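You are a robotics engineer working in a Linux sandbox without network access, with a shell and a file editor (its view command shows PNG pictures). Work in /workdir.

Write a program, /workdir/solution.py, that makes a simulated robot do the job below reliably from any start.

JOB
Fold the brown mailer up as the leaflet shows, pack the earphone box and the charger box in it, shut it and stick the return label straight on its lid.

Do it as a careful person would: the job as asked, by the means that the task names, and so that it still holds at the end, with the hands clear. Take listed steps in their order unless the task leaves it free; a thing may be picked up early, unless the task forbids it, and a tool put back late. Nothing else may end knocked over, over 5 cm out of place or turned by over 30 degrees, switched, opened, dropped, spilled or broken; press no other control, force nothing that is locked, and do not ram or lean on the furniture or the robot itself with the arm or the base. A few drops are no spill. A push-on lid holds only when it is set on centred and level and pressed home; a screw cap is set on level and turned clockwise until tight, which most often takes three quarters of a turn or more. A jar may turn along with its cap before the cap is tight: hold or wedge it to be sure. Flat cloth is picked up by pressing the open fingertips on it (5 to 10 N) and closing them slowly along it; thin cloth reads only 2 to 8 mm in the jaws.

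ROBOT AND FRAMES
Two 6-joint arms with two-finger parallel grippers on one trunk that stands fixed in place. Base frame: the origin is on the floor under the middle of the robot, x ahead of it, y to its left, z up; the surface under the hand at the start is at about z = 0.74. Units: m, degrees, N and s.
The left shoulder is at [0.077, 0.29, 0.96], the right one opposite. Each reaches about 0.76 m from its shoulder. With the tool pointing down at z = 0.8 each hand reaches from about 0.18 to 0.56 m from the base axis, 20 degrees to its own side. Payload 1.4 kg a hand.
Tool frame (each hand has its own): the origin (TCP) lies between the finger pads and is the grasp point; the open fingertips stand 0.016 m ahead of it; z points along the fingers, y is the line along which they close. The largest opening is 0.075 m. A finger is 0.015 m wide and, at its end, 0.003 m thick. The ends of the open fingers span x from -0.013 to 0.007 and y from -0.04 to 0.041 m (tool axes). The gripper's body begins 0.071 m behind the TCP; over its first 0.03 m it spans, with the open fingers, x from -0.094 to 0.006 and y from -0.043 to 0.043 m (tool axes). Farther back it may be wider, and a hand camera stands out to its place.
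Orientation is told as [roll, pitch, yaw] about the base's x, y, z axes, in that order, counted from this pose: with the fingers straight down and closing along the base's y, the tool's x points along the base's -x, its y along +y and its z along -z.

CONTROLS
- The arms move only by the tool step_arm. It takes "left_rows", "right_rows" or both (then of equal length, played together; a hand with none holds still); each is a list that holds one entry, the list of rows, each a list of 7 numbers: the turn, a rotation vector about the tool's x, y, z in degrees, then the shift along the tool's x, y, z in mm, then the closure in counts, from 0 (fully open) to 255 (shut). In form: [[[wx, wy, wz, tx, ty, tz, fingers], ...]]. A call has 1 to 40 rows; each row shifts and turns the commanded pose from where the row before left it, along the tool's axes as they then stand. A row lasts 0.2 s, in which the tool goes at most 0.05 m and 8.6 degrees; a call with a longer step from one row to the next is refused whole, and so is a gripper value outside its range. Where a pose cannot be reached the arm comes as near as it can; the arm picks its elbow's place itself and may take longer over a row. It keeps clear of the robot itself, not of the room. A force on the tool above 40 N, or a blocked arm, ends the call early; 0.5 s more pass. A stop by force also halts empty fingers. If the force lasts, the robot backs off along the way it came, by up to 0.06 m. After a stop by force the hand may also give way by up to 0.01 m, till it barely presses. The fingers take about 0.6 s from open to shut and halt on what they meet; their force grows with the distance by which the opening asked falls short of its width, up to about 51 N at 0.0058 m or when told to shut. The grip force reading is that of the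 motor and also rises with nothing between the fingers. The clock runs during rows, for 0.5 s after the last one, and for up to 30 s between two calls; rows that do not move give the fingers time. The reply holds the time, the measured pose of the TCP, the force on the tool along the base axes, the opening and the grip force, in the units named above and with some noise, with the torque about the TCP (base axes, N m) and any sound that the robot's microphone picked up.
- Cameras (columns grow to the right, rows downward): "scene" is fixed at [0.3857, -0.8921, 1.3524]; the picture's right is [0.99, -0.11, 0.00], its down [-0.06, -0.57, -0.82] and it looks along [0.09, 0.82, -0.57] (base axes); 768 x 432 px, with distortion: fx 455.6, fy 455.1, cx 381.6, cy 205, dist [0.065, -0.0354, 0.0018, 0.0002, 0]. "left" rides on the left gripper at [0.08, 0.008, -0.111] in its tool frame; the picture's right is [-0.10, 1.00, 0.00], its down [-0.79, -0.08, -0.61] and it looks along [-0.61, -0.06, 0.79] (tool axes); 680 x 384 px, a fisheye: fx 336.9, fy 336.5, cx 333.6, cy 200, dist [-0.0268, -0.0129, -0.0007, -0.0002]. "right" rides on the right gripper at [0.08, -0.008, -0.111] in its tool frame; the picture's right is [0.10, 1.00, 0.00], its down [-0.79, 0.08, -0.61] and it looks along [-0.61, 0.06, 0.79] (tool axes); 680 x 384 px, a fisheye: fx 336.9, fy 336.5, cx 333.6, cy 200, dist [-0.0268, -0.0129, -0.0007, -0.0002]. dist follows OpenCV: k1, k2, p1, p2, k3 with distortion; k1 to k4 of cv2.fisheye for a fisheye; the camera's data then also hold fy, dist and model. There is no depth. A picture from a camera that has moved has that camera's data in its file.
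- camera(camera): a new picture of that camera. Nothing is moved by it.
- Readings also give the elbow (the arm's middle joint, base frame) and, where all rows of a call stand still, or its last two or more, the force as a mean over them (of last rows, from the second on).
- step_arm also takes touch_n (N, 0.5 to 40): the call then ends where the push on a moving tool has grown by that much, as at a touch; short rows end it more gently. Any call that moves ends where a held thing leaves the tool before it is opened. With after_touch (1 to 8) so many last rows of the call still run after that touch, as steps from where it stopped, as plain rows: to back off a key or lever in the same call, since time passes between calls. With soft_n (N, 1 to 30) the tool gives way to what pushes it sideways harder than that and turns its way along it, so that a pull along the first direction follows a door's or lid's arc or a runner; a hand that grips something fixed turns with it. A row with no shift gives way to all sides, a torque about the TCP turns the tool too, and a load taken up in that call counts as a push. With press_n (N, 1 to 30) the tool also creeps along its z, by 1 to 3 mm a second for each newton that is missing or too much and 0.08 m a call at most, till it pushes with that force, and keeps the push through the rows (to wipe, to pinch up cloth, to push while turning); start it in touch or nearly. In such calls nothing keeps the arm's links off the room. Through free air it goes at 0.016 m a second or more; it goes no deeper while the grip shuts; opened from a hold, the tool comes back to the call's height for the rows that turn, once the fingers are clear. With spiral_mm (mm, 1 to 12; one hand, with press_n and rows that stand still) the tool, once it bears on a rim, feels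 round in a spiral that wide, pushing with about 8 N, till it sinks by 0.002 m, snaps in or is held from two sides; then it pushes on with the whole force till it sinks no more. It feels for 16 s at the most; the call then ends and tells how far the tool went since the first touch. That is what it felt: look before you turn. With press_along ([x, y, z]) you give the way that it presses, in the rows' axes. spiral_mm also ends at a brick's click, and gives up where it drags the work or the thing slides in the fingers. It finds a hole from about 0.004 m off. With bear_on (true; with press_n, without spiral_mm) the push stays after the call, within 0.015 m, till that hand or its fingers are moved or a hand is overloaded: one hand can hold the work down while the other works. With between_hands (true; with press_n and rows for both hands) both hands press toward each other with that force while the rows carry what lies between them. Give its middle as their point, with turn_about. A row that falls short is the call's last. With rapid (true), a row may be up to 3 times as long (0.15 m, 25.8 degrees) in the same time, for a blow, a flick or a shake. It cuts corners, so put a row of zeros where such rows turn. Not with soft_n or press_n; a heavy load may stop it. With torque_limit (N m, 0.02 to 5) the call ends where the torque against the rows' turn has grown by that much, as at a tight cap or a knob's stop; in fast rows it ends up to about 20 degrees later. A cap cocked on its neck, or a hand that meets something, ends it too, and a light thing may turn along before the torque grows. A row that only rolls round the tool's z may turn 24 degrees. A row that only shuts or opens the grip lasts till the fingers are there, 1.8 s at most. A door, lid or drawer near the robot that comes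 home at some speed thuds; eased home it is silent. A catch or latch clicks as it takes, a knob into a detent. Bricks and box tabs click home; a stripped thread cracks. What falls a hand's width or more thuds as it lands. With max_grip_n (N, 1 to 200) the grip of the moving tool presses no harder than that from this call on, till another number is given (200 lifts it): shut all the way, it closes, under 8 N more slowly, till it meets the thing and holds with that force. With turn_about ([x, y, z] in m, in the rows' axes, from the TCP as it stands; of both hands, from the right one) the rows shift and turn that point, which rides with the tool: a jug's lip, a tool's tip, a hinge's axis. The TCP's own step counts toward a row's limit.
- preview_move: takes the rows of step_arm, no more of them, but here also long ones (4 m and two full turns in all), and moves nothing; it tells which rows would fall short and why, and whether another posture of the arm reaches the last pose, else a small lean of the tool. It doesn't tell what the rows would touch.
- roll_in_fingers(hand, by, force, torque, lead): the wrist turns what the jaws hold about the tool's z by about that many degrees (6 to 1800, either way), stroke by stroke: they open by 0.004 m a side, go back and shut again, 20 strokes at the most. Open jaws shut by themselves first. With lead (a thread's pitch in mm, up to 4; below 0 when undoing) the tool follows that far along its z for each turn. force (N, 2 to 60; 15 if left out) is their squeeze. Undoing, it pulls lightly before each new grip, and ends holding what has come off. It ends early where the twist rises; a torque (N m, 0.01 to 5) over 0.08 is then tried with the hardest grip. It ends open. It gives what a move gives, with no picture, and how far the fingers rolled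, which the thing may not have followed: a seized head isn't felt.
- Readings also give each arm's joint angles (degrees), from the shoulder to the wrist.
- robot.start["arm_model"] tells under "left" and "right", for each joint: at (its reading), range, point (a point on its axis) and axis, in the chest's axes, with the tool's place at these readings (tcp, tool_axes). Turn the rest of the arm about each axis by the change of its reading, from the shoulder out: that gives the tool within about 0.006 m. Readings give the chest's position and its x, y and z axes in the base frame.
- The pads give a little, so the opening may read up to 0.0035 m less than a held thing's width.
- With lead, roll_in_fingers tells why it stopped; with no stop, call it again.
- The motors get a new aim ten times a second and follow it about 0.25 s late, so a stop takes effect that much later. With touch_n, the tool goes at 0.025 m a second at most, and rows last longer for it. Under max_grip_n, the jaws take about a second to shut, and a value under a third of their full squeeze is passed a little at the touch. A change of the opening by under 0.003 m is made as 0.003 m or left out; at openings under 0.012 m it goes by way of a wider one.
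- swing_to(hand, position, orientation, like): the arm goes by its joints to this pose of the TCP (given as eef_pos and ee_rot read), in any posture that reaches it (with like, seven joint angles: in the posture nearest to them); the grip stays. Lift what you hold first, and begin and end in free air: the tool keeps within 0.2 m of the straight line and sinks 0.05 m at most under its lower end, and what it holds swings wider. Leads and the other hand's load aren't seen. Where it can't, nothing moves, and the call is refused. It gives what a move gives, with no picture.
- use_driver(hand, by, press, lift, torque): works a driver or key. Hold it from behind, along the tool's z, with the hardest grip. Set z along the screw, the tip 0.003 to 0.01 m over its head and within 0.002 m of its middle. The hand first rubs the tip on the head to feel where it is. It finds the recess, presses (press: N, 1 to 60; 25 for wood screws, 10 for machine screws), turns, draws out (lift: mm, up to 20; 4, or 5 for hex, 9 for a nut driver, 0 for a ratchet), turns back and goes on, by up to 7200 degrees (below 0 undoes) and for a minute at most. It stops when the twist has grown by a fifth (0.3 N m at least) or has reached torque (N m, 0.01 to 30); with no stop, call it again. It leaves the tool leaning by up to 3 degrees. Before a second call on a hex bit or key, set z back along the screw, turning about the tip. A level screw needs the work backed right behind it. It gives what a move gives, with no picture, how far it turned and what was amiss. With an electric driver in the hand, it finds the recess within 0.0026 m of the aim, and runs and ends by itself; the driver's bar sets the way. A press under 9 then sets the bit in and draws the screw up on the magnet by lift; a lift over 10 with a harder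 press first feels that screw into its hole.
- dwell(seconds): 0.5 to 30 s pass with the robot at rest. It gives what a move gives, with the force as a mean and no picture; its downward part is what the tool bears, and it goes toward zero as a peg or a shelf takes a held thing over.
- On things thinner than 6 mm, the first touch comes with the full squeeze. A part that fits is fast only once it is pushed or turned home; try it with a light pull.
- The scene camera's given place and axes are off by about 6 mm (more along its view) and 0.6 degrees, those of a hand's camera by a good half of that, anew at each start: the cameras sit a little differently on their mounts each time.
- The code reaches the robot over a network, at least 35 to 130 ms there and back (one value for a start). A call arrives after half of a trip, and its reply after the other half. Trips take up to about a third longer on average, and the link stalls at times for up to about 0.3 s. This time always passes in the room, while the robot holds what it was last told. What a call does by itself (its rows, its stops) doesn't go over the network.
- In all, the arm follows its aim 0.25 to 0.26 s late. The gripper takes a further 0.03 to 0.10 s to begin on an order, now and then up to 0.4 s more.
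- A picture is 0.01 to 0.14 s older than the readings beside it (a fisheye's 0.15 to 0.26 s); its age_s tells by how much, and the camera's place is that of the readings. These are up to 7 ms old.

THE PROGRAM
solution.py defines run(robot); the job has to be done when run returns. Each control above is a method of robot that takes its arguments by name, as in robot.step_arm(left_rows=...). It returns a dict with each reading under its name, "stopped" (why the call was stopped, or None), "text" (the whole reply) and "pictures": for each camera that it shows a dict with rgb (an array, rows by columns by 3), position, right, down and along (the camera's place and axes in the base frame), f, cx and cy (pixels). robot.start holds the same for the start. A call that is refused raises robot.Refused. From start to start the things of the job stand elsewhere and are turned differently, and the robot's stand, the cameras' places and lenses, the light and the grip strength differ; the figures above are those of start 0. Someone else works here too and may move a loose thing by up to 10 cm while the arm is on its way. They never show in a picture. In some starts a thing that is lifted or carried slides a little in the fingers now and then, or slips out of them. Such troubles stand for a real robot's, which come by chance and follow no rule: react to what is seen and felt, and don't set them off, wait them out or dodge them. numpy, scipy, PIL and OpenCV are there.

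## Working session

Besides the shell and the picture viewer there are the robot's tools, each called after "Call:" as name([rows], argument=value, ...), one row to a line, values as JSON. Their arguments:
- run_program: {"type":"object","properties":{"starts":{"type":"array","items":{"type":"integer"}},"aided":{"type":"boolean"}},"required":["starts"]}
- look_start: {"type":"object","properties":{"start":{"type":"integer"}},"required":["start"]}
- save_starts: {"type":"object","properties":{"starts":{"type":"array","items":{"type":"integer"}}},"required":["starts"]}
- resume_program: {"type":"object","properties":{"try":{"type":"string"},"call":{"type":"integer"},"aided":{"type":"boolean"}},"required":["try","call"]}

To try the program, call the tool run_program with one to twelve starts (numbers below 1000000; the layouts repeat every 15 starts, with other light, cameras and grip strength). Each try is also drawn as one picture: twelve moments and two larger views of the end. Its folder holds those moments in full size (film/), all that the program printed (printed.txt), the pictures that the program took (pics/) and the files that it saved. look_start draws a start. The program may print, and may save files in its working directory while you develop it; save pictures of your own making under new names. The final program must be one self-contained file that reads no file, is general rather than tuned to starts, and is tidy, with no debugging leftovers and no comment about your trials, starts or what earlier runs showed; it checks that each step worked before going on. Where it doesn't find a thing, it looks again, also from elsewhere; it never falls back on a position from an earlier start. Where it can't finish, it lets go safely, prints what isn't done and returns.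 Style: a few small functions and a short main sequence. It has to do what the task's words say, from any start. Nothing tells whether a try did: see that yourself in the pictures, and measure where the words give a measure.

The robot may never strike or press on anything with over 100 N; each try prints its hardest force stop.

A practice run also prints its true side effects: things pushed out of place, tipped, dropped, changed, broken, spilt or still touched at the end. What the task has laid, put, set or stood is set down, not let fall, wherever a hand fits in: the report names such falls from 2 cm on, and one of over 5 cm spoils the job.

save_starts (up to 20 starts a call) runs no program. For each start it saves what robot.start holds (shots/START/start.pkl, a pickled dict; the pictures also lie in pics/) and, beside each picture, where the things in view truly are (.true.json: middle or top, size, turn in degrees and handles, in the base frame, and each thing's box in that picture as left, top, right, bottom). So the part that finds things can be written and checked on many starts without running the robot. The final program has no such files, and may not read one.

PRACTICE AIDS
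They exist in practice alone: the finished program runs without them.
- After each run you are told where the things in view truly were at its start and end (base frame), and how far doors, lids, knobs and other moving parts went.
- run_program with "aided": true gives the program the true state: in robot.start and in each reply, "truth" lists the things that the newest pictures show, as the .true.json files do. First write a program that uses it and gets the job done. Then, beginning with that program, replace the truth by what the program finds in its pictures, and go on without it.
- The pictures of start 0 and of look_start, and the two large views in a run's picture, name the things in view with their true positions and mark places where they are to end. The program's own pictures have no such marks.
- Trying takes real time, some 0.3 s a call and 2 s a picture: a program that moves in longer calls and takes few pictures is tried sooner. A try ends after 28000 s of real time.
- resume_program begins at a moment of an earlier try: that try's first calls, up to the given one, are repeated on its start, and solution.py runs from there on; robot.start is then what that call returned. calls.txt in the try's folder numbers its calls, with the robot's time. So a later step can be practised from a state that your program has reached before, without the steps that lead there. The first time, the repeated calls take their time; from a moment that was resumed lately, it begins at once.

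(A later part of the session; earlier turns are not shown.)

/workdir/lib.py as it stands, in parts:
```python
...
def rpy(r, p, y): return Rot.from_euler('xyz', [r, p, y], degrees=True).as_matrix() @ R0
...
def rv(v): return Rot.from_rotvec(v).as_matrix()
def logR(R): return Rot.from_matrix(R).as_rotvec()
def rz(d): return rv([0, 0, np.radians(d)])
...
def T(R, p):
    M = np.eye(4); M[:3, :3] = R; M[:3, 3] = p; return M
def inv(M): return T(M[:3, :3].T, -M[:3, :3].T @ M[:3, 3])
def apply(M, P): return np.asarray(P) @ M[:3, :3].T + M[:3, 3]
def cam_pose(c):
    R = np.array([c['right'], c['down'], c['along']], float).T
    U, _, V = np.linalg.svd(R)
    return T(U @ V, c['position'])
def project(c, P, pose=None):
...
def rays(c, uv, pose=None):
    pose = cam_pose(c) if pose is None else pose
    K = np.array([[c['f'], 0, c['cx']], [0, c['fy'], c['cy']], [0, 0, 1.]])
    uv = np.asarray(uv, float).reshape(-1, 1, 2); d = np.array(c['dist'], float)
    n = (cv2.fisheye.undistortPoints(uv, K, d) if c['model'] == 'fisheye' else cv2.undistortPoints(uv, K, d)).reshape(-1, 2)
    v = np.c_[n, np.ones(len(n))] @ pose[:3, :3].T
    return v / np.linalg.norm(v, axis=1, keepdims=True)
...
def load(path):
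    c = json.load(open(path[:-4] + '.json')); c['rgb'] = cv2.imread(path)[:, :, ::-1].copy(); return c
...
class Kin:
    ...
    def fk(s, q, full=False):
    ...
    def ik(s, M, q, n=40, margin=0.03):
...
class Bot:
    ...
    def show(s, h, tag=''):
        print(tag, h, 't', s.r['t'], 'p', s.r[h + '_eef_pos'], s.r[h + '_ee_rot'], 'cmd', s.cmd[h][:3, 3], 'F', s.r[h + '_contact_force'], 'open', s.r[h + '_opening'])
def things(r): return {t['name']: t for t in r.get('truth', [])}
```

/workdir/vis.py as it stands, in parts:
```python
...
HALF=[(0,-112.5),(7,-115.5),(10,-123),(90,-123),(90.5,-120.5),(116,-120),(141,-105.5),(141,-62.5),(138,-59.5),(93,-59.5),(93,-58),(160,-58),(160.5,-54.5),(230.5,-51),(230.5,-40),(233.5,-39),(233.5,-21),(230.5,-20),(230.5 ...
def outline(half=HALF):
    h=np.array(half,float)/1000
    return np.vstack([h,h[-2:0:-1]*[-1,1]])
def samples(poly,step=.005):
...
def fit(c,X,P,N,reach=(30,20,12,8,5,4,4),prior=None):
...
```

```bash
cd /workdir
cat > cal1.py <<'E'
from vis import *
P,N=samples(outline()); P=np.c_[P,np.full(len(P),.003)]; N=np.c_[N,np.zeros(len(N))]
out={}
for i in [8,4,13]:
    st,log=pickle.load(open(f'runs/005_start{i}/log.pkl','rb')); m=things(st)['brown mailer']
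    Mm=T(rz(m['yaw']),[*m['centre'][:2],.74]); D=[]
    for h,c,r,cmd in log:
        X0=inv(Mm)@cam_pose(c)
        X,n,e=fit(c,X0,P,N,reach=(40,30,30,20,12,8,5,4,4))
        Dd=inv(X0)@X
        D.append((h,X,n,e,cam_pose(c),T(rpy(*r[h+'_ee_rot']),r[h+'_eef_pos']),np.radians(np.array(r[h+'_joint angles'])[[0,1,3,4,5,6]]),cmd))
    out[i]=(st,Mm,D); print(i,[(d[2],round(float(d[3]),2)) for d in D])
pickle.dump(out,open('cal.pkl','wb'))
E
python3 cal1.py | sed 's/np.int64//g'
cat > cal2.py <<'E'
from vis import *
from scipy.optimize import least_squares
out=pickle.load(open('cal.pkl','rb'))
for i,(st,Mm,D) in out.items():
  for h in ['right','left']:
    k=Kin(st,h); E=[d for d in D if d[0]==h and d[2]>90 and d[3]<.6]
    fkerr=np.array([k.fk(d[6])[:3,3]-d[5][:3,3] for d in E]); 
    qs=[k.ik(d[5],d[6])[0] for d in E]; qc=[k.ik(d[7],d[6])[0] for d in E]
    C=inv(E[0][5])@E[0][4]
    def grav(q):
        F,J,pt=k.fk(q,True); ax=J[3:].T
        ms=[((pt[1]+pt[2])/2,1.4,2),((pt[2]+pt[3])/2,1.0,3),(pt[4],.45,4),((pt[5]*2+F[:3,3])/3,.9,6)]
        return np.array([sum(np.cross(p-pt[j],[0,0,-9.8*m])@ax[j] for p,m,n in ms if j<n) for j in range(6)])
    G=[grav(q) for q in qs]
    for mode in [0,1,2]:
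        def dq(x,j): return x[:6]+(mode>0)*x[15:21]*G[j]+(mode>1)*x[21:27]*np.sign(qc[j]-qs[j])
        def res(x):
            Cc=C@T(rv(x[6:9]),x[9:12]); M2=Mm@T(rv([0,0,x[14]]),[x[12],x[13],0]); o=[]
            for j,d in enumerate(E):
                Er=inv(M2@d[1])@k.fk(qs[j]+dq(x,j))@Cc@T(np.eye(3),[0,0,.2])
                o+=[*(Er[:3,3]-[0,0,.2])*1000,*np.degrees(logR(Er[:3,:3]))*3]
            return np.r_[o,x[6:9]/.006,x[9:12]/.003,x[12:14]/.0005,x[14]/.005,x[:6]/.1,x[15:21]/.02,x[21:27]/.02]
        s=least_squares(res,np.zeros(27),loss='soft_l1'); x=s.x; r=s.fun[:len(E)*6].reshape(-1,6)
        te=np.array([k.fk(qs[j]+dq(x,j))[:3,3]-k.fk(qs[j])[:3,3] for j in range(len(E))])*1000
        np.set_printoptions(precision=2)
        print(i,h,len(E),mode,'rms',np.sqrt((r**2).mean(0))/[1,1,1,3,3,3],'off',np.degrees(x[:6]),'cam',np.degrees(x[6:9]),x[9:12]*1000)
        if mode==2: print('     grav',np.degrees(x[15:21]),'lash',np.degrees(x[21:27]),'tcp err',te.mean(0),te.std(0),'fkerr',np.abs(fkerr).max(0)*1000)
E
python3 cal2.py
```

```text
8 [((242), 0.29), ((204), 0.23), ((197), 0.22), ((228), 0.19), ((206), 0.22), ((222), 0.2), ((223), 0.27), ((229), 0.29), ((175), 0.3), ((176), 0.28), ((189), 0.25), ((185), 0.23), ((161), 0.19), ((249), 0.21), ((190), 0.39), ((174), 0.23), ((198), 0.39), ((224), 0.19), ((222), 0.19), ((209), 0.23), ((209), 0.21), ((165), 0.23), ((205), 0.26), ((165), 0.24), ((178), 0.25), ((246), 0.26), ((252), 0.19), ((201), 0.19), ((194), 0.24), ((203), 0.18), ((199), 0.15), ((144), 0.13), ((214), 0.32), ((178), 0.27), ((240), 0.25), ((265), 0.28)]
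4 [((212), 0.32), ((189), 0.22), ((158), 0.22), ((163), 0.33), ((196), 0.27), ((219), 0.33), ((212), 0.26), ((191), 0.35), ((143), 0.28), ((142), 0.35), ((215), 0.25), ((196), 0.26), ((199), 0.37), ((238), 0.24), ((236), 0.35), ((186), 0.37), ((158), 0.37), ((153), 0.28), ((149), 0.38), ((203), 0.36), ((217), 0.31), ((193), 0.35), ((224), 0.28), ((163), 0.35), ((149), 0.29), ((161), 0.25), ((167), 0.26), ((192), 0.29), ((158), 0.29), ((143), 0.34), ((128), 0.31), ((204), 0.31), ((151), 0.28), ((221), 0.32), ((225), 0.26), ((256), 0.35)]
13 [((170), 0.27), ((167), 0.23), ((150), 0.23), ((123), 0.22), ((129), 0.2), ((191), 0.29), ((165), 0.25), ((181), 0.43), ((123), 0.52), ((111), 0.22), ((137), 0.26), ((148), 0.25), ((183), 0.29), ((187), 0.27), ((174), 0.3), ((109), 0.29), ((146), 0.3), ((70), 0.68), ((161), 0.29), ((163), 0.25), ((152), 0.31), ((204), 0.28), ((129), 0.33), ((157), 0.27), ((170), 0.26), ((135), 0.32), ((120), 0.28), ((166), 0.29), ((103), 0.92), ((168), 0.25), ((170), 0.16), ((143), 0.19), ((122), 0.34), ((93), 0.16), ((196), 0.31), ((193), 0.32)]
8 right 22 0 rms [1.21 1.84 1.09 0.51 0.35 0.26] off [-0.81 -0.73  1.83 -3.69 -2.34 -2.43] cam [-0.41  0.21  0.16] [ -0.48   0.68 -10.28]
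8 right 22 1 rms [1.   1.7  1.06 0.53 0.34 0.21] off [-0.7  -1.76  1.74 -3.44 -2.31 -2.38] cam [-0.36  0.24  0.19] [-0.64 -0.06 -9.03]
8 right 22 2 rms [1.02 1.68 1.   0.52 0.32 0.2 ] off [-0.7  -1.54  1.72 -3.62 -2.33 -2.38] cam [-0.33  0.25  0.21] [-0.77  0.07 -9.38]
     grav [0.   0.09 0.03 0.52 0.14 0.57] lash [-0.01  0.05 -0.04 -0.16 -0.07 -0.03] tcp err [ 2.51  3.8  -3.99] [2.14 1.25 2.25] fkerr [0.7  0.61 0.59]
8 left 14 0 rms [1.29 1.7  0.64 0.32 0.13 0.22] off [ 0.31  0.09  0.78 -1.56  0.22 -2.01] cam [-0.39 -0.01  0.05] [-1.69  5.33  0.18]
8 left 14 1 rms [1.13 1.5  0.75 0.26 0.13 0.18] off [ 0.4  -1.33 -0.35 -1.51  0.37 -1.87] cam [-0.36 -0.1  -0.02] [-1.28  4.33  1.13]
8 left 14 2 rms [0.64 1.06 0.92 0.26 0.13 0.13] off [ 0.49 -0.96 -0.79 -1.61  0.44 -1.73] cam [-0.4  -0.15 -0.06] [-1.23  5.09  0.16]
     grav [-0.    0.12  0.32  0.26  0.51  0.44] lash [-0.15 -0.   -0.   -0.15  0.02 -0.09] tcp err [ 0.3  -2.29 -3.77] [0.84 1.66 1.2 ] fkerr [0.42 0.29 0.54]
4 right 22 0 rms [1.55 1.14 1.56 0.35 0.23 0.23] off [-1.43  0.16  0.41  2.63 -1.01  1.6 ] cam [-0.08 -0.02 -0.03] [0.52 0.05 4.61]
4 right 22 1 rms [1.69 0.99 1.43 0.25 0.23 0.17] off [-1.52  0.48 -1.04  3.23 -0.93  1.59] cam [-0.02  0.03  0.03] [-0.   -1.29  6.95]
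4 right 22 2 rms [1.56 0.9  1.32 0.27 0.19 0.14] off [-1.66  1.01 -1.96  3.44 -1.05  1.56] cam [-0.12 -0.08 -0.04] [-0.33 -1.47  7.02]
     grav [ 0.   -0.04  0.2   0.95 -0.35 -0.01] lash [-0.19 -0.06 -0.01 -0.08 -0.15 -0.07] tcp err [-3.25 -9.88  2.14] [2.29 3.15 2.16] fkerr [0.55 0.51 0.41]
4 left 14 0 rms [1.95 1.8  1.88 0.42 0.24 0.28] off [-1.16  1.03 -0.32  2.01  0.45  2.01] cam [ 0.08  0.09 -0.02] [3.6  2.21 3.18]
4 left 14 1 rms [1.67 1.76 2.06 0.37 0.18 0.27] off [-1.09  1.41 -1.52  2.2   0.58  2.09] cam [ 0.12  0.   -0.09] [3.66 1.09 4.22]
4 left 14 2 rms [1.28 1.59 1.84 0.39 0.19 0.19] off [-1.11  1.83 -1.93  1.99  0.59  2.02] cam [ 0.05 -0.01 -0.1 ] [3.24 1.83 2.72]
     grav [-0.   -0.07  0.29  0.37  0.13  0.02] lash [-0.2   0.07  0.05 -0.08 -0.07 -0.08] tcp err [ 1.26 10.27 -4.18] [2.12 1.65 1.76] fkerr [0.29 0.44 0.41]
13 right 21 0 rms [1.21 1.29 0.92 0.39 0.22 0.19] off [ 0.01 -0.56  1.5  -0.17  0.92 -2.12] cam [-0.28 -0.11 -0.04] [-1.65  4.05  1.19]
13 right 21 1 rms [1.38 1.18 0.88 0.29 0.19 0.16] off [ 0.16 -0.81  0.1   0.31  1.05 -2.06] cam [-0.24 -0.02  0.04] [-2.49  2.95  2.67]
13 right 21 2 rms [1.37 1.15 0.77 0.28 0.19 0.17] off [ 0.16 -0.8   0.16  0.3   1.04 -2.06] cam [-0.25 -0.03  0.03] [-2.55  2.81  2.76]
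     grav [0.   0.05 0.2  0.48 0.08 0.29] lash [-0.01  0.07 -0.05 -0.05 -0.01  0.  ] tcp err [-2.74 -6.28 -1.53] [1.78 1.41 1.23] fkerr [0.49 0.58 0.38]
13 left 13 0 rms [1.69 1.91 1.65 0.5  0.33 0.24] off [-0.75  1.06 -1.47  2.57  0.53  0.38] cam [0.17 1.43 0.32] [ 0.58 -2.65  0.51]
13 left 13 1 rms [1.73 1.89 1.53 0.47 0.33 0.21] off [-0.73  2.14 -3.45  2.63  0.6   0.44] cam [0.2  1.39 0.31] [ 0.75 -2.64  0.66]
13 left 13 2 rms [1.27 1.55 1.37 0.37 0.38 0.15] off [-0.84  0.91 -3.36  1.58  0.65  0.49] cam [0.18 1.37 0.31] [ 0.65 -1.17 -1.18]
     grav [ 0.    0.02  0.61 -1.09  0.34  0.06] lash [-0.15 -0.2  -0.65 -0.71  0.1  -0.09] tcp err [ 4.87  6.46 -1.64] [1.15 1.01 2.01] fkerr [0.45 0.55 0.52]
```

```bash
cd /workdir && cat > t3.py <<'E'
from vis import *
ims=[]
for i in [8,4,13]:
    st,log=pickle.load(open(f'runs/005_start{i}/log.pkl','rb'))
    for h in ['right']:
        A=np.array([c['rgb'] for n,c,r,cmd in log if n==h]); im=np.percentile(A,75,axis=0).astype(np.uint8)
        n,c,r,cmd=[l for l in log if l[0]==h][0]; M=T(rpy(*r[h+'_ee_rot']),r[h+'_eef_pos'])
        print(inv(M)@cam_pose(c),c['f'],c['cx'],c['cy'],r[h+'_opening'])
        x0,y0,z=130,135,3.4
        im=cv2.resize((255*(im[y0:y0+170,x0:550,::-1]/255.)**.5).astype(np.uint8),None,fx=z,fy=z,interpolation=cv2.INTER_CUBIC)
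        for s in [-1,1]:
            for p in [(.007,.0375,.016),(.007,.0405,.016),(-.008,.0375,.016),(.007,.0375,0),(.007,.0375,-.03),(.007,.0375,-.06),(-.094,.0375,-.06)]:
                u=(project(c,apply(M,np.array(p)*[1,s,1]))[0]-[x0,y0]+.5)*z-.5
                cv2.circle(im,tuple(int(round(a)) for a in u),2,(0,0,255),-1)
        ims.append(im)
cv2.imwrite('pics/a.png',np.vstack(ims[:2]))
E
python3 t3.py
```

```text
[[ 0.0968 -0.7876 -0.6086  0.0799]
 [ 0.9953  0.0766  0.0592 -0.0078]
 [-0.     -0.6114  0.7913 -0.1106]
 [ 0.      0.      0.      1.    ]] 336.9 333.6 200.0 0.0751
[[ 0.0975 -0.7867 -0.6096  0.0806]
 [ 0.9952  0.0775  0.0592 -0.0074]
 [ 0.0006 -0.6125  0.7905 -0.1107]
 [ 0.      0.      0.      1.    ]] 336.9 333.6 200.0 0.0749
[[ 0.0972 -0.7877 -0.6083  0.0806]
 [ 0.9953  0.0766  0.0598 -0.0073]
 [-0.0005 -0.6113  0.7914 -0.1109]
 [ 0.      0.      0.      1.    ]] 336.9 333.6 200.0 0.075
```

View /workdir/pics/a.png

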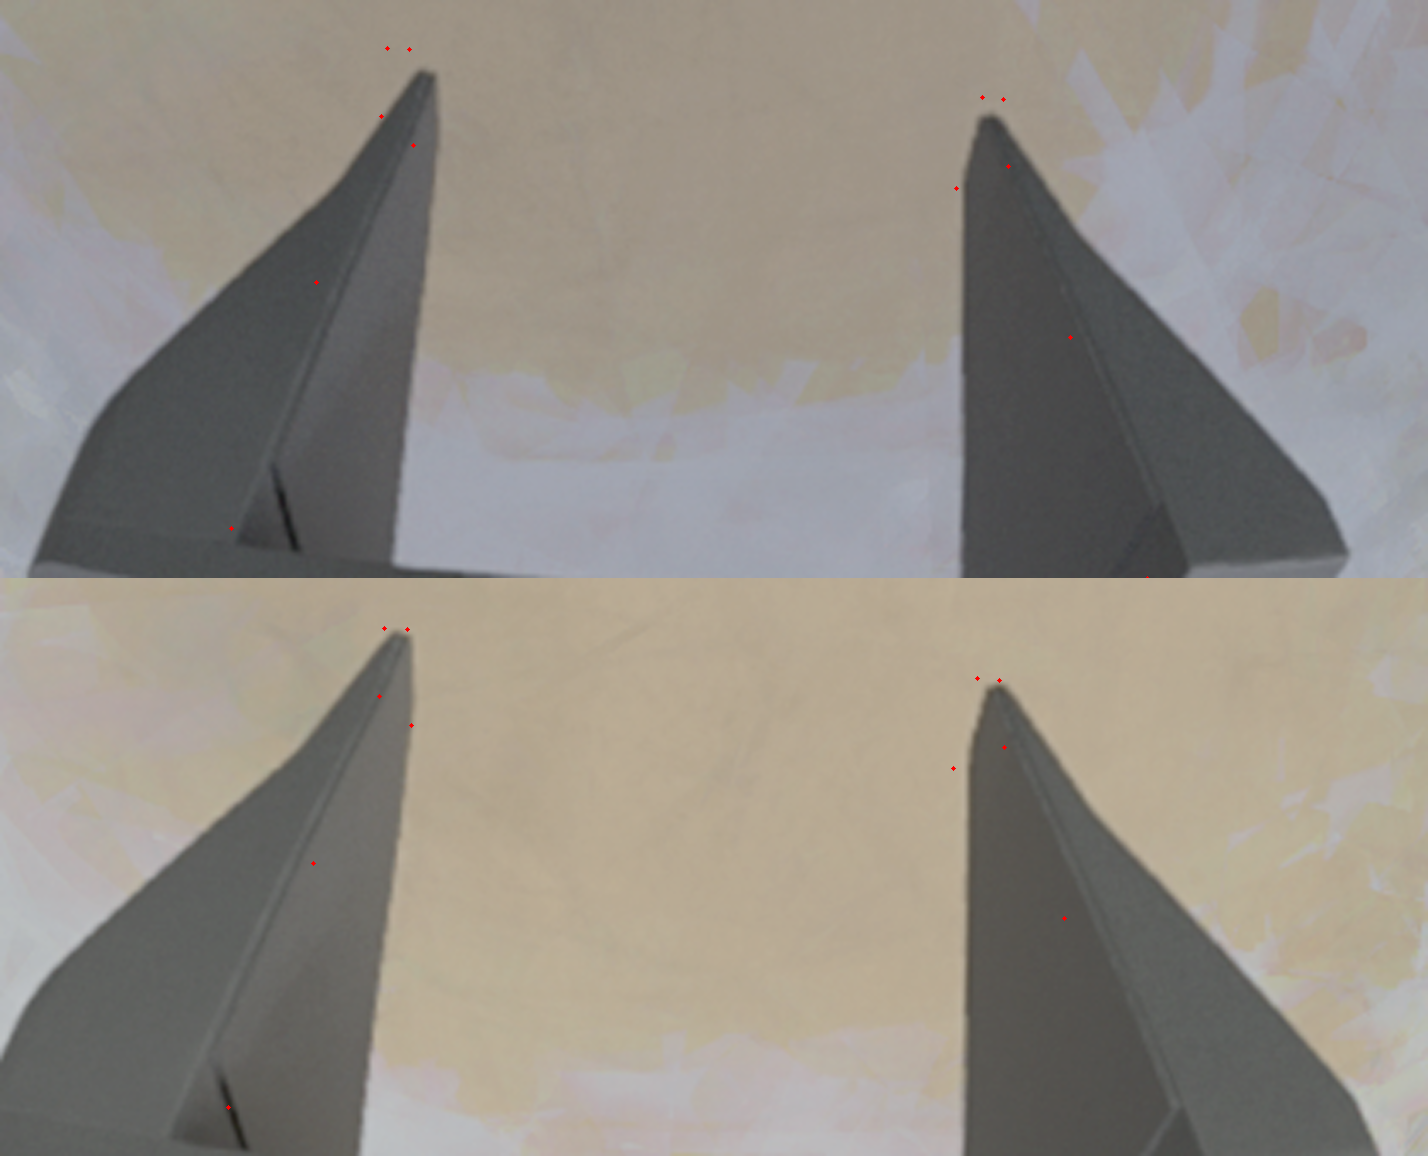

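```bash
cd /workdir && cat >> vis.py <<'E'

def tips(c,C,opening):
    """pixel places of both fingertips; C nominal camera pose in tool frame"""
    V=cv2.GaussianBlur(c['rgb'].astype(np.float32).mean(2),(0,0),.5); out=[]
    for s in (-1,1):
        u0,v0=project(c,[.0065,s*(opening/2+.001),.015],C)[0]
        x0,y0=int(u0)-35,int(v0)-30; Z=6
        w=cv2.resize(V[y0:y0+70,x0:x0+70],None,fx=Z,fy=Z,interpolation=cv2.INTER_CUBIC)
        lo,hi=np.percentile(w,3),np.median(w)
        n,lab,st,_=cv2.connectedComponentsWithStats((w<(lo+hi)/2).astype(np.uint8))
        k=1+st[1:,4].argmax(); ys,xs=np.nonzero(lab==k)
        top=ys.min(); m=ys<top+3*Z
        out.append([x0+(xs[m].mean()+.5)/Z-.5,y0+(top+.5)/Z-.5])
    return np.array(out)
def tip_shift(c,C,opening):
    uv=tips(c,C,opening); v=rays(c,uv,C)
    sep=np.array([0,opening+.002,0])
    t=np.linalg.lstsq(np.c_[-v[0],v[1]],sep,rcond=None)[0]
    mid=C[:3,3]+(v[0]*t[0]+v[1]*t[1])/2
    return np.array([.0065,0,.015])-mid
E
cat > t3.py <<'E'
from vis import *
np.set_printoptions(precision=2)
for i in [8,4,13]:
    st,log=pickle.load(open(f'runs/005_start{i}/log.pkl','rb'))
    for h in ['right','left']:
        S=[]
        for n,c,r,cmd in log:
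            if n!=h: continue
            C=inv(T(rpy(*r[h+'_ee_rot']),r[h+'_eef_pos']))@cam_pose(c)
            S.append(C[:3,:3].T@tip_shift(c,C,.075)*1000)
        S=np.array(S); print(i,h,np.median(S,0),np.median(np.abs(S-np.median(S,0)),0))
E
python3 t3.py
```

```text
8 right [-2.34 -0.75 -5.83] [0.2  0.29 0.15]
8 left [-1.24  3.08  1.99] [0.6  1.25 0.65]
4 right [-0.52  0.4   3.63] [0.27 0.16 0.21]
4 left [ 3.99 -0.15  3.89] [1.4  0.81 0.39]
13 right [-1.94  1.87  4.1 ] [0.3  0.21 0.29]
13 left [4.52 1.78 1.36] [ 3.62  2.51 13.65]
```

```bash
cd /workdir && cat > t4.py <<'E'
from vis import *
np.set_printoptions(precision=2)
out=pickle.load(open('cal.pkl','rb'))
for i,(st,Mm,D) in out.items():
  for h in ['right','left']:
    k=Kin(st,h); E=[d for d in D if d[0]==h]
    qs=np.array([k.ik(d[5],d[6])[0] for d in E]); qc=np.array([k.ik(d[7],d[6])[0] for d in E])
    dirs=[]
    for a,b,q in zip(E[:-1],E[1:],qc[1:]):
        w=logR(b[7][:3,:3]@a[7][:3,:3].T); M=T(rv(w*.8)@a[7][:3,:3],a[7][:3,3]*.2+b[7][:3,3]*.8)
        dirs.append(q-k.ik(M,q)[0])
    dirs=np.degrees(dirs); e=np.degrees(qc-qs)[1:]
    o=[]
    for j in range(6):
        m=np.abs(dirs[:,j])>.7
        A=np.c_[np.ones(m.sum()),np.sign(dirs[m,j])]; x=np.linalg.lstsq(A,e[m,j],rcond=None)[0]
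        o.append('%.2f%+.2f(%.2f)'%(x[0],x[1],(A@x-e[m,j]).std()))
    print(i,h,*o)
E
python3 t4.py
```

```text
8 right -1.42+0.52(1.43) -2.60+0.55(1.56) 3.10+0.56(1.47) -1.97+0.27(1.32) -0.76+0.75(0.74) -0.86+0.19(1.37)
8 left 0.08+0.29(0.08) -0.17+0.69(0.30) -0.12+0.58(0.16) -0.02+0.35(0.13) 0.04+0.56(0.19) -0.11+0.41(0.12)
4 right -0.05+0.27(0.12) -0.13+0.71(0.25) 0.06+0.49(0.34) 0.06+0.34(0.30) -0.03+0.46(0.12) -0.09+0.30(0.15)
4 left -0.01+0.18(0.07) 0.02+0.75(0.16) -0.01+0.67(0.21) 0.04+0.43(0.20) 0.04+0.37(0.14) 0.12+0.42(0.13)
13 right 9.15+4.42(10.89) -11.64+0.27(9.00) 11.44-0.99(8.01) -5.51+0.12(4.58) 10.93+1.41(6.49) 9.84+1.97(5.55)
13 left -5.87+3.24(4.95) -5.05+1.20(5.03) 15.51+1.69(11.12) -9.80+0.12(6.28) 0.09+5.23(6.98) 13.54+5.46(9.31)
```

```bash
cd /workdir
cat > core.py <<'E'
import cv2
import numpy as np
from scipy.optimize import least_squares
from scipy.spatial.transform import Rotation

TABLE = 0.74
CARD = 0.003
MM = 0.001
DOWN = np.diag([-1.0, 1.0, -1.0])
FRICTION = np.radians([.25, .68, .55, .35, .42, .36])
SAG = np.radians([0, .05, .22, .45, .1, .1])


class Failed(Exception):
    pass


# ---------------------------------------------------------------- geometry

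def turn(vector):
    return cv2.Rodrigues(np.asarray(vector, float))[0]


def turn_of(R):
    return Rotation.from_matrix(R[:3, :3]).as_rotvec()


def rx(deg):
    return turn([np.radians(deg), 0, 0])


def ry(deg):
    return turn([0, np.radians(deg), 0])


def rz(deg):
    return turn([0, 0, np.radians(deg)])


def pose(R=np.eye(3), p=(0, 0, 0)):
    M = np.eye(4)
    M[:3, :3], M[:3, 3] = R, p
    return M


def inv(M):
    return pose(M[:3, :3].T, -M[:3, :3].T @ M[:3, 3])


def apply(M, points):
    return np.asarray(points, float) @ M[:3, :3].T + M[:3, 3]


def nudge(M, six):
    return M @ pose(turn(six[3:]), six[:3])


def blend(A, B, t):
    return pose(turn(turn_of(B @ inv(A)) * t) @ A[:3, :3], A[:3, 3] + (B[:3, 3] - A[:3, 3]) * t)


def unit(v):
    v = np.asarray(v, float)
    return v / np.linalg.norm(v, axis=-1, keepdims=True)


def frame(columns):
    U, _, V = np.linalg.svd(np.array(columns, float).T)
    return U @ V


def heading(M):
    return np.degrees(np.arctan2(M[1, 0], M[0, 0]))


def wrap(deg, period=360):
    return (deg + period / 2) % period - period / 2


# ---------------------------------------------------------------- arms

class Arm:
    """Kinematics of one arm, with the calibration from read to true joint angles."""

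    def __init__(self, start, side):
        model, real = start['arm_model'][side], [0, 1, 3, 4, 5, 6]
        chest = np.array(start['chest position'])
        self.side = side
        self.sign = 1 if side == 'left' else -1
        self.q0 = np.radians(model['at'])[real]
        self.range = np.radians(model['range'])[real]
        self.points = np.array(model['point'])[real] + chest
        self.axes = unit(np.array(model['axis'])[real])
        self.tool = pose(frame(model['tool_axes']), model['tcp'] + chest)
        self.offset = np.zeros(6)
        self.lead = np.zeros(6)
        self.grip = 0
        self.q = self.q0
        self.read(start)
        self.mount = inv(self.reading) @ camera_pose(start['pictures'][side])
        self.take_up()

    def chain(self, q):
        M, axes, points = np.eye(4), [], []
        for axis, point, angle in zip(self.axes, self.points, q - self.q0):
            axes.append(M[:3, :3] @ axis)
            points.append(apply(M, point))
            R = turn(axis * angle)
            M = M @ pose(R, point - R @ point)
        return M @ self.tool, np.array(axes), np.array(points)

    def fk(self, q):
        return self.chain(q)[0]

    def ik(self, M, q, margin=0.0):
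        """Joint angles near q for the tool pose M, and the error that is left (m)."""
        weight = np.array([1, 1, 1, .15, .15, .15])
        for _ in range(40):
            F, axes, points = self.chain(q)
            error = np.r_[M[:3, 3] - F[:3, 3], turn_of(M @ inv(F))] * weight
            if np.linalg.norm(error) < 2e-5:
                break
            J = np.vstack([np.cross(axes, F[:3, 3] - points).T, axes.T]) * weight[:, None]
            step = np.linalg.solve(J.T @ J + 5e-5 * np.eye(6), J.T @ error)
            step *= min(1, .5 / np.abs(step).max())
            q = np.clip(q + step, self.range[:, 0] + margin, self.range[:, 1] - margin)
        return q, np.linalg.norm(error)

    def bias(self, q):
        """True less read joint angles: the offsets, and the sag under the arm's own weight."""
        F, axes, p = self.chain(q)
        loads = [((p[1] + p[2]) / 2, 14, 2), ((p[2] + p[3]) / 2, 10, 3), (p[4], 4.5, 4), ((2 * p[5] + F[:3, 3]) / 3, 9, 6)]
        torque = sum((np.cross(at - p, [0, 0, -weight]) * axes).sum(1) * (np.arange(6) < n) for at, weight, n in loads)
        return self.offset + SAG * torque

    def read(self, reply):
        R = Rotation.from_euler('xyz', reply[self.side + '_ee_rot'], degrees=True).as_matrix() @ DOWN
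        self.reading = pose(R, reply[self.side + '_eef_pos'])
        self.q = self.ik(self.reading, np.radians(reply[self.side + '_joint angles'])[[0, 1, 3, 4, 5, 6]])[0]
        self.opening = reply[self.side + '_opening']
        self.force = np.array(reply[self.side + '_contact_force'])

    def take_up(self):
        """Goes on from where the arm stands, when its commanded pose is not known."""
        self.aim, self.wanted, self.lead = self.reading, self.q, np.zeros(6)

    @property
    def now(self):
        return self.fk(self.q + self.bias(self.q))

    @property
    def goal(self):
        return self.fk(self.wanted + self.bias(self.wanted))

    def reaches(self, M, margin=.06):
        return self.ik(M, self.wanted, margin + np.abs(self.offset))[1] < 5e-4

    def row(self, M):
        """The row that takes the tool to the true pose M; each joint is led by its friction."""
        bias = self.bias(self.wanted)
        q, error = self.ik(M, self.wanted + bias)
        q = np.clip(q - bias, self.range[:, 0] + .025, self.range[:, 1] - .025)
        self.lead = np.clip(self.lead + 4 * (q - self.wanted), -FRICTION, FRICTION)
        aim = self.fk(q + self.lead)
        step = inv(self.aim) @ aim
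        self.aim, self.wanted = aim, q
        return [*np.degrees(turn_of(step)).tolist(), *(step[:3, 3] / MM).tolist(), self.grip]


# ---------------------------------------------------------------- cameras

def camera_pose(picture):
    return pose(frame([picture['right'], picture['down'], picture['along']]), picture['position'])


def project(picture, camera, points):
    x, y, z = apply(inv(camera), np.atleast_2d(points)).T
    k = picture['dist']
    if picture['model'] == 'fisheye':
        r = np.hypot(x, y) + 1e-12
        angle = np.arctan2(r, z)
        a2 = np.minimum(angle, 1.4) ** 2
        scale = angle * (1 + a2 * (k[0] + a2 * (k[1] + a2 * (k[2] + a2 * k[3])))) / r
        x, y = x * scale, y * scale
    else:
        x, y = x / np.maximum(z, 1e-3), y / np.maximum(z, 1e-3)
        r2 = np.minimum(x * x + y * y, 1.5)
        scale = 1 + r2 * (k[0] + r2 * (k[1] + r2 * k[4]))
        x, y = (x * scale + 2 * k[2] * x * y + k[3] * (r2 + 2 * x * x),
                y * scale + 2 * k[3] * x * y + k[2] * (r2 + 2 * y * y))
    return np.c_[picture['f'] * x + picture['cx'], picture['fy'] * y + picture['cy']]


def rays(picture, camera, pixels):
    K = np.array([[picture['f'], 0, picture['cx']], [0, picture['fy'], picture['cy']], [0, 0, 1]])
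    undo = cv2.fisheye.undistortPoints if picture['model'] == 'fisheye' else cv2.undistortPoints
    xy = undo(np.asarray(pixels, float).reshape(-1, 1, 2), K, np.array(picture['dist'], float)).reshape(-1, 2)
    return unit(np.c_[xy, np.ones(len(xy))] @ camera[:3, :3].T)


def on_level(picture, camera, pixels, z):
    v = rays(picture, camera, pixels)
    return camera[:3, 3] + v * ((z - camera[2, 3]) / v[:, 2:])


def sample(image, pixels):
    pixels = pixels.astype(np.float32)
    return cv2.remap(image, pixels[..., 0], pixels[..., 1], cv2.INTER_LINEAR, borderValue=(np.nan,) * 3)


def mount_shift(picture, arm):
    """How far the hand camera sits from its given place, from where the two fingertips show."""
    grey, zoom, tips = cv2.GaussianBlur(picture['rgb'].astype(np.float32).mean(2), (0, 0), .5), 6, []
    for side in (-1, 1):
        u, v = project(picture, arm.mount, [.0065, side * (arm.opening / 2 + MM), .015])[0].astype(int) - (35, 30)
        patch = cv2.resize(grey[v:v + 70, u:u + 70], None, fx=zoom, fy=zoom, interpolation=cv2.INTER_CUBIC)
        dark = patch < (np.percentile(patch, 3) + np.median(patch)) / 2
        _, labels, stats, _ = cv2.connectedComponentsWithStats(dark.astype(np.uint8))
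        rows, columns = np.nonzero(labels == 1 + stats[1:, 4].argmax())
        top = np.array([columns[rows < rows.min() + 3 * zoom].mean(), rows.min()])
        tips.append((top + .5) / zoom - .5 + (u, v))
    a, b = rays(picture, arm.mount, tips)
    depth = np.linalg.lstsq(np.c_[-a, b], [0, arm.opening + 2 * MM, 0], rcond=None)[0]
    return (.0065, 0, .015) - arm.mount[:3, 3] - (a * depth[0] + b * depth[1]) / 2
E
cat > dev.py <<'E'
# development helpers (never part of the final program)
import pickle, os, time
import numpy as np
from core import *
import vis
np.set_printoptions(precision=1, suppress=True, linewidth=170)
def things(r): return {t['name']: t for t in r.get('truth', [])}
_P,_N=vis.samples(vis.outline()); _P=np.c_[_P,np.full(len(_P),.003)]; _N=np.c_[_N,np.zeros(len(_N))]

class Job:
    def __init__(s, robot):
        s.robot = robot; s.left, s.right = Arm(robot.start, 'left'), Arm(robot.start, 'right'); s.reply = robot.start; s.calls = 0
    def call(s, name, **kw):
        r = getattr(s.robot, name)(**kw); s.calls += 1
        if 't' in r:
            s.reply = r; s.left.read(r); s.right.read(r)
        return r
    def play(s, paths, **kw):
        n = max(map(len, paths.values()))
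        for k in range(0, n, 40):
            rows = {a.side + '_rows': [[a.row(p[min(i, len(p) - 1)]) for i in range(k, min(k + 40, n))]] for a, p in paths.items()}
            r = s.call('step_arm', **rows, **kw)
            short = [l for l in r['text'].split('\n') if 'out of reach' in l]
            if r['stopped'] or short:
                print('STOP', r['t'], r['stopped'], short)
                for a in paths: a.take_up()
                return False
        return True
    def route(s, arm, poses, speed=.035, spin=5.):
        out, A = [], arm.goal
        for B in poses:
            n = max(1, int(np.ceil(max(np.linalg.norm(B[:3, 3] - A[:3, 3]) / speed, np.degrees(np.linalg.norm(turn_of(B @ inv(A)))) / spin))))
            out += [blend(A, B, (i + 1) / n) for i in range(n)]; A = B
        return out
    def go(s, arm, *poses, speed=.035, spin=5., grip=None, **kw):
        if grip is not None: arm.grip = grip
        return s.play({arm: s.route(arm, poses, speed, spin)}, **kw)
    def both(s, l, r, speed=.035, spin=5.):
        return s.play({s.left: s.route(s.left, l, speed, spin), s.right: s.route(s.right, r, speed, spin)})
    def picture(s, name):
        r = s.call('camera', camera=name); s.truth = things(r); return r['pictures'][name]
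    def calibrate(s, arm, blank, views):
        seen, shifts = [], []
        for M in views:
            s.go(arm, M, M, M); p = s.picture(arm.side)
            X, n, e = vis.fit(p, inv(blank) @ arm.now @ arm.mount, _P, _N, reach=(40, 30, 30, 20, 12, 8, 5, 4, 4))
            shifts.append(mount_shift(p, arm))
            if n > 80 and e < .6: seen.append((arm.q, blank @ X))
        arm.mount[:3, 3] += np.median(shifts, 0); sag = [arm.bias(q) - arm.offset for q, _ in seen]
        def res(x):
            o = []
            for (q, C), g in zip(seen, sag):
                E = inv(C) @ arm.fk(q + g + x[:6]) @ nudge(arm.mount, x[6:])
                o += [*(apply(E, [0, 0, .2]) - [0, 0, .2]) * 1000, *np.degrees(turn_of(E)) * 3]
            return np.r_[o, x[:6] / .05, x[6:9] / .0007, x[9:] / .005]
        f = least_squares(res, np.zeros(12), loss='soft_l1'); arm.offset = f.x[:6]; arm.mount = nudge(arm.mount, f.x[6:])
        print('cal', arm.side, len(seen), np.degrees(arm.offset), np.median(shifts, 0) * 1000, 'rms', np.sqrt((f.fun[:-12] ** 2).mean()))
    def tell(s, arm, tag='', at=(0, 0, 0)):
        F = inv(s.box)
        print('%-10s' % tag, s.calls, arm.side, 'now', apply(F @ arm.now, at) * 1000, 'goal', apply(F @ arm.goal, at) * 1000, 'F', F[:3, :3] @ arm.force, 'op %.1f' % (arm.opening * 1000))
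    def angles(s, tag='', cams=('scene',)):
        T = {}
        for c in cams: s.picture(c); T.update(s.truth)
        m = T.get('brown mailer', {})
        short = lambda n: ''.join(w[0] for w in n.split()[2:])
        print('  ANG', tag, m.get('centre'), m.get('yaw'), m.get('tilt'), ' '.join('%s=%.0f' % (short(n), t['now']) for n, t in sorted(T.items()) if 'now' in t and abs(t['now']) > .6))
        return T
    def save(s, name):
        r = s.call('dwell', seconds=.5); robot = s.robot; s.robot = None; s.stage = name
        os.makedirs('/workdir/state', exist_ok=True)
        pickle.dump(s, open('/workdir/state/%s.pkl' % key(r), 'wb')); s.robot = robot
        print('CHECKPOINT', name, 'call', s.calls, 't', r['t'])
def key(r): return '%.1f_%.4f_%.4f' % (r['t'], r['left_eef_pos'][0], r['right_eef_pos'][1])
def begin(robot):
    if robot.start['t'] == 0: return Job(robot)
    s = pickle.load(open('/workdir/state/%s.pkl' % key(robot.start), 'rb')); s.robot = robot; return s
def look_at(arm, target, height, yaw, pitch=0):
    R = rz(yaw) @ ry(pitch) @ DOWN; d = R @ [-.45, 0, .89]
    return pose(R, np.array(target) - d * (height / -d[2]) - R @ arm.mount[:3, 3])
def aided_setup(s):
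    m = things(s.robot.start)['brown mailer']; s.box = pose(rz(m['yaw']), [*m['centre'][:2], TABLE]); c = s.box[:3, 3]
    s.go(s.left, pose(rz(0) @ DOWN, [.28, .3, .96]))
    for arm in (s.right, s.left):
        g = -arm.sign
        s.calibrate(arm, s.box, [look_at(arm, c + [0, -g * .04, 0], .3, g * 10), look_at(arm, c + [0, -g * .03, 0], .22, g * 70, -15), look_at(arm, c + [.03, -g * .05, 0], .2, -g * 20, -10)])
        s.go(arm, pose(DOWN, [.3, -g * .3, .93]))
E
cat > solution.py <<'E'
import sys; sys.path.insert(0,'/workdir')
from dev import *
def run(robot):
    s=begin(robot); aided_setup(s); s.save('cal')
    L,R=s.left,s.right
    B=lambda Rm,p,at: s.box@pose(Rm,np.array(p)*MM-Rm@np.array(at))
    FWD=rz(90)@DOWN   # body toward the lid
    tip=(0,0,.016)
    Lr=ry(-20)@FWD
    s.go(L,B(Lr,(-20,0,40),tip),grip=255); s.tell(L,'hover',tip)
    for z in [15,8,5,2,-1,-4,-8,-12]:
        s.go(L,B(Lr,(-20,0,z),tip),speed=.005); s.tell(L,'press',tip)
    Rr=ry(25)@FWD; f=(0,-.0385,.016)
    print(Rr@np.array(f))
    s.go(R,B(Rr,(245,0,40),f),grip=0); s.tell(R,'hover',f)
    for z in [10,5,2,0,-2,-4]:
        s.go(R,B(Rr,(245,0,z),f),speed=.005); s.tell(R,'down',f)
    s.picture('right')
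    for x in [235,230,225,220,215]:
        s.go(R,B(Rr,(x,0,-2),f),speed=.005); s.tell(R,'push',f)
    s.angles('pushed',('right','scene'))
    for z in [3,8,15,25]:
        s.go(R,B(Rr,(215,0,z),f),speed=.005); s.tell(R,'lift',f); s.angles('',('right',))
    s.angles()
E
```

```text
(no output)
```

Call:
run_program(starts=[4], aided=true)

```text
start 4: the program ran to its end; ended at 59 s after 49 calls; force stops 0; side effects: return box is still touched; picture: runs/006_start4/film.png
truly, at the start (base frame, m): brown mailer middle [0.382, -0.039, 0.741], turned -83.0 degrees; earphone box middle [0.483, 0.298, 0.749], turned 139.0 degrees; brown mailer inside top [0.386, -0.039, 0.743], turned -83.0 degrees; charger box middle [0.584, 0.175, 0.75], turned -110.0 degrees; return label middle [0.659, 0.264, 0.815], turned -93.0 degrees; brown mailer front wall middle [0.293, -0.05, 0.741], turned to -0.0 degrees (shut 90.0, open 0.0); brown mailer right front ear middle [0.307, -0.164, 0.741], turned to -0.0 degrees (shut 90.0, open 0.0); brown mailer right outer wall middle [0.396, -0.165, 0.741], turned to -0.0 degrees (shut 90.0, open 0.0); brown mailer right wall top middle [0.4, -0.202, 0.741], turned to 0.0 degrees (shut 90.0, open 0.0); brown mailer back wall middle [0.471, -0.029, 0.741], turned to -0.0 degrees (shut 90.0, open 0.0); brown mailer left front ear middle [0.28, 0.065, 0.741], turned to -0.0 degrees (shut 90.0, open 0.0); brown mailer right back ear middle [0.483, -0.143, 0.741], turned to 0.0 degrees (shut 90.0, open 0.0); brown mailer right inner wall middle [0.405, -0.238, 0.741], turned to 0.0 degrees (shut 90.0, open 0.0); brown mailer left outer wall middle [0.367, 0.087, 0.741], turned to -0.0 degrees (shut 90.0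, open 0.0); brown mailer left wall top middle [0.363, 0.124, 0.741], turned to 0.0 degrees (shut 90.0, open 0.0); brown mailer left back ear middle [0.457, 0.085, 0.741], turned to 0.0 degrees (shut 90.0, open 0.0)
truly, at the end (base frame, m): brown mailer middle [0.382, -0.04, 0.741], turned -83.0 degrees; earphone box middle [0.483, 0.298, 0.749], turned 139.0 degrees; brown mailer inside top [0.386, -0.04, 0.743], turned -83.0 degrees; charger box middle [0.584, 0.175, 0.75], turned -110.0 degrees; return label middle [0.659, 0.264, 0.815], turned -93.0 degrees; brown mailer right inner wall middle [0.405, -0.238, 0.757], turned to 4.6 degrees (shut 90.0, open 0.0); brown mailer right wall top middle [0.401, -0.203, 0.748], turned to 5.0 degrees (shut 90.0, open 0.0); brown mailer right outer wall middle [0.396, -0.166, 0.744], turned to 4.9 degrees (shut 90.0, open 0.0); brown mailer front wall middle [0.293, -0.051, 0.741], turned to 0.0 degrees (shut 90.0, open 0.0); brown mailer back wall middle [0.471, -0.03, 0.741], turned to 0.0 degrees (shut 90.0, open 0.0); brown mailer left outer wall middle [0.367, 0.086, 0.741], turned to 0.0 degrees (shut 90.0, open 0.0); brown mailer left back ear middle [0.457, 0.084, 0.741], turned to 0.0 degrees (shut 90.0, open 0.0); brown mailer left front ear middle [0.281, 0.064, 0.742], turned to 0.0 degrees (shut 90.0, open 0.0); brown mailer right back ear middle [0.483, -0.144, 0.741], turned to 0.0 degrees (shut 90.0, open 0.0); brown mailer left wall top middle [0.363, 0.123, 0.742], turned to -0.0 degrees (shut 90.0, open 0.0); brown mailer right front ear middle [0.307, -0.165, 0.742], turned to 0.0 degrees (shut 90.0, open 0.0)
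truly, parts that move: brown mailer front wall turns from 90 (shut) to 0 (open) degrees: -0 at the start, -0 to -0 on the way, 0 at the end; brown mailer right front ear turns from 90 (shut) to 0 (open) degrees: -0 at the start, -0 to -0 on the way, 0 at the end; brown mailer right outer wall turns from 90 (shut) to 0 (open) degrees: -0 at the start, -0 to 4.9 on the way, 4.9 at the end; brown mailer right wall top turns from 90 (shut) to 0 (open) degrees: 0 at the start, 0 to 5 on the way, 5 at the end; brown mailer back wall turns from 90 (shut) to 0 (open) degrees: -0 at the start, -0 to -0 on the way, 0 at the end; brown mailer left front ear turns from 90 (shut) to 0 (open) degrees: -0 at the start, -0 to -0 on the way, 0 at the end; brown mailer right back ear turns from 90 (shut) to 0 (open) degrees: 0 at the start, 0 to 0 on the way, 0 at the end; brown mailer right inner wall turns from 90 (shut) to 0 (open) degrees: 0 at the start, 0 to 4.6 on the way, 4.6 at the end
2.6  15.1] goal [-20.   0.  15.] F [-0.9  0.7  0.8] op 0.0
press      19 left now [-20.4  -2.8   8. ] goal [-20.   0.   8.] F [-0.5 -0.   0.5] op 0.0
press      20 left now [-20.   -2.5   5.8] goal [-20.   0.   5.] F [-0.4  0.6  0.8] op 0.0
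press      21 left now [-20.2  -2.8   2.5] goal [-20.   0.   2.] F [-0.9  0.3  1.2] op 0.0
press      22 left now [-20.1  -2.8   2.3] goal [-20.   0.  -1.] F [-0.5  0.7  2.2] op 0.0
press      23 left now [-20.3  -2.5   2. ] goal [-20.   0.  -4.] F [-1.2  0.7  4. ] op 0.0
press      24 left now [-19.5  -2.7   1.7] goal [-20.   0.  -8.] F [-1.6 -0.5  4.3] op 0.0
press      25 left now [-19.2  -3.    1.2] goal [-20.   0. -12.] F [-4.2 -0.9  6.8] op 0.0
[ 0. -0. -0.]
hover      26 right now [245.6   1.1  41.4] goal [245.    0.1  39.8] F [-0.2 -2.1 -0.3] op 74.9
down       27 right now [245.1  -1.   10.2] goal [245.    0.1  10. ] F [-0.7  0.1 -0.4] op 74.9
down       28 right now [244.9  -1.3   4.9] goal [245.   0.   5.] F [-0.2  0.4  0.7] op 74.9
down       29 right now [244.8  -1.8   1.5] goal [245.   0.   2.] F [ 0.4 -0.1  1.5] op 74.9
down       30 right now [245.2  -2.4  -0.7] goal [245.   0.   0.] F [-1.1 -1.4  1.1] op 74.9
down       31 right now [244.9  -2.   -2.7] goal [245.   0.  -2.] F [-0.1  0.4  0.4] op 74.9
down       32 right now [245.3  -2.   -4.1] goal [245.   0.  -4.] F [-0.8 -0.4  1.4] op 74.9
push       34 right now [238.6  -0.9  -3.2] goal [235.  -0.  -2.] F [1.7 1.5 0.8] op 74.9
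push       35 right now [238.2  -0.8  -3.2] goal [230.  -0.  -2.] F [2.3 1.3 0.9] op 74.9
push       36 right now [237.6  -0.8  -3.2] goal [225.  -0.  -2.] F [4.5 0.7 1.2] op 74.9
push       37 right now [237.   -0.4  -3.2] goal [220.  -0.  -2.] F [4.9 1.4 1.6] op 74.9
push       38 right now [236.5  -0.1  -3.1] goal [215.  -0.  -2.] F [6.  1.1 2.3] op 74.9
  ANG pushed [0.382, -0.04, 0.741] -83.0 0 
lift       41 right now [236.5  -1.3  -1.4] goal [215.   -0.1   3. ] F [ 5.2 -0.4 -0.8] op 74.9
  ANG  [0.382, -0.04, 0.741] -83.0 0 
lift       43 right now [236.6  -0.9   4.8] goal [215.  -0.   8.] F [ 4.  -1.9 -0.4] op 74.9
  ANG  [0.382, -0.04, 0.741] -83.0 0 riw=1 row=2 rwt=1
lift       45 right now [236.2  -1.1  12.4] goal [215.   -0.1  15. ] F [ 3.7 -2.5 -0.7] op 74.9
  ANG  [0.382, -0.04, 0.741] -83.0 0 riw=2 row=3 rwt=3
lift       47 right now [234.6  -0.8  21.4] goal [215.   -0.1  25. ] F [ 3.4 -0.6  1.1] op 74.9
  ANG  [0.382, -0.04, 0.741] -83.0 0 riw=5 row=5 rwt=5
  ANG  [0.382, -0.04, 0.741] -83.0 0 riw=5 row=5 rwt=5
```

```bash
cd /workdir; cat $(ls -d runs/* | tail -1)/printed.txt
```

```text
cal right 3 [-1.5  1.7 -3.4  3.6 -0.6  0.3] [-2.5 -0.4  2.8] rms 0.9302730911247516
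cal left 3 [-0.9  0.7 -2.2  2.6  0.5  2.4] [-2.3  1.8  2.9] rms 0.4408762500169233
CHECKPOINT cal call 16 t 30.6
hover      17 left now [-21.6  -0.4  40.2] goal [-20.2  -0.2  39.7] F [-1.9 -2.1  0.8] op 0.0
press      18 left now [-20.3  -2.6  15.1] goal [-20.   0.  15.] F [-0.9  0.7  0.8] op 0.0
press      19 left now [-20.4  -2.8   8. ] goal [-20.   0.   8.] F [-0.5 -0.   0.5] op 0.0
press      20 left now [-20.   -2.5   5.8] goal [-20.   0.   5.] F [-0.4  0.6  0.8] op 0.0
press      21 left now [-20.2  -2.8   2.5] goal [-20.   0.   2.] F [-0.9  0.3  1.2] op 0.0
press      22 left now [-20.1  -2.8   2.3] goal [-20.   0.  -1.] F [-0.5  0.7  2.2] op 0.0
press      23 left now [-20.3  -2.5   2. ] goal [-20.   0.  -4.] F [-1.2  0.7  4. ] op 0.0
press      24 left now [-19.5  -2.7   1.7] goal [-20.   0.  -8.] F [-1.6 -0.5  4.3] op 0.0
press      25 left now [-19.2  -3.    1.2] goal [-20.   0. -12.] F [-4.2 -0.9  6.8] op 0.0
[ 0. -0. -0.]
hover      26 right now [245.6   1.1  41.4] goal [245.    0.1  39.8] F [-0.2 -2.1 -0.3] op 74.9
down       27 right now [245.1  -1.   10.2] goal [245.    0.1  10. ] F [-0.7  0.1 -0.4] op 74.9
down       28 right now [244.9  -1.3   4.9] goal [245.   0.   5.] F [-0.2  0.4  0.7] op 74.9
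down       29 right now [244.8  -1.8   1.5] goal [245.   0.   2.] F [ 0.4 -0.1  1.5] op 74.9
down       30 right now [245.2  -2.4  -0.7] goal [245.   0.   0.] F [-1.1 -1.4  1.1] op 74.9
down       31 right now [244.9  -2.   -2.7] goal [245.   0.  -2.] F [-0.1  0.4  0.4] op 74.9
down       32 right now [245.3  -2.   -4.1] goal [245.   0.  -4.] F [-0.8 -0.4  1.4] op 74.9
push       34 right now [238.6  -0.9  -3.2] goal [235.  -0.  -2.] F [1.7 1.5 0.8] op 74.9
push       35 right now [238.2  -0.8  -3.2] goal [230.  -0.  -2.] F [2.3 1.3 0.9] op 74.9
push       36 right now [237.6  -0.8  -3.2] goal [225.  -0.  -2.] F [4.5 0.7 1.2] op 74.9
push       37 right now [237.   -0.4  -3.2] goal [220.  -0.  -2.] F [4.9 1.4 1.6] op 74.9
push       38 right now [236.5  -0.1  -3.1] goal [215.  -0.  -2.] F [6.  1.1 2.3] op 74.9
  ANG pushed [0.382, -0.04, 0.741] -83.0 0 
lift       41 right now [236.5  -1.3  -1.4] goal [215.   -0.1   3. ] F [ 5.2 -0.4 -0.8] op 74.9
  ANG  [0.382, -0.04, 0.741] -83.0 0 
lift       43 right now [236.6  -0.9   4.8] goal [215.  -0.   8.] F [ 4.  -1.9 -0.4] op 74.9
  ANG  [0.382, -0.04, 0.741] -83.0 0 riw=1 row=2 rwt=1
lift       45 right now [236.2  -1.1  12.4] goal [215.   -0.1  15. ] F [ 3.7 -2.5 -0.7] op 74.9
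  ANG  [0.382, -0.04, 0.741] -83.0 0 riw=2 row=3 rwt=3
lift       47 right now [234.6  -0.8  21.4] goal [215.   -0.1  25. ] F [ 3.4 -0.6  1.1] op 74.9
  ANG  [0.382, -0.04, 0.741] -83.0 0 riw=5 row=5 rwt=5
  ANG  [0.382, -0.04, 0.741] -83.0 0 riw=5 row=5 rwt=5
```

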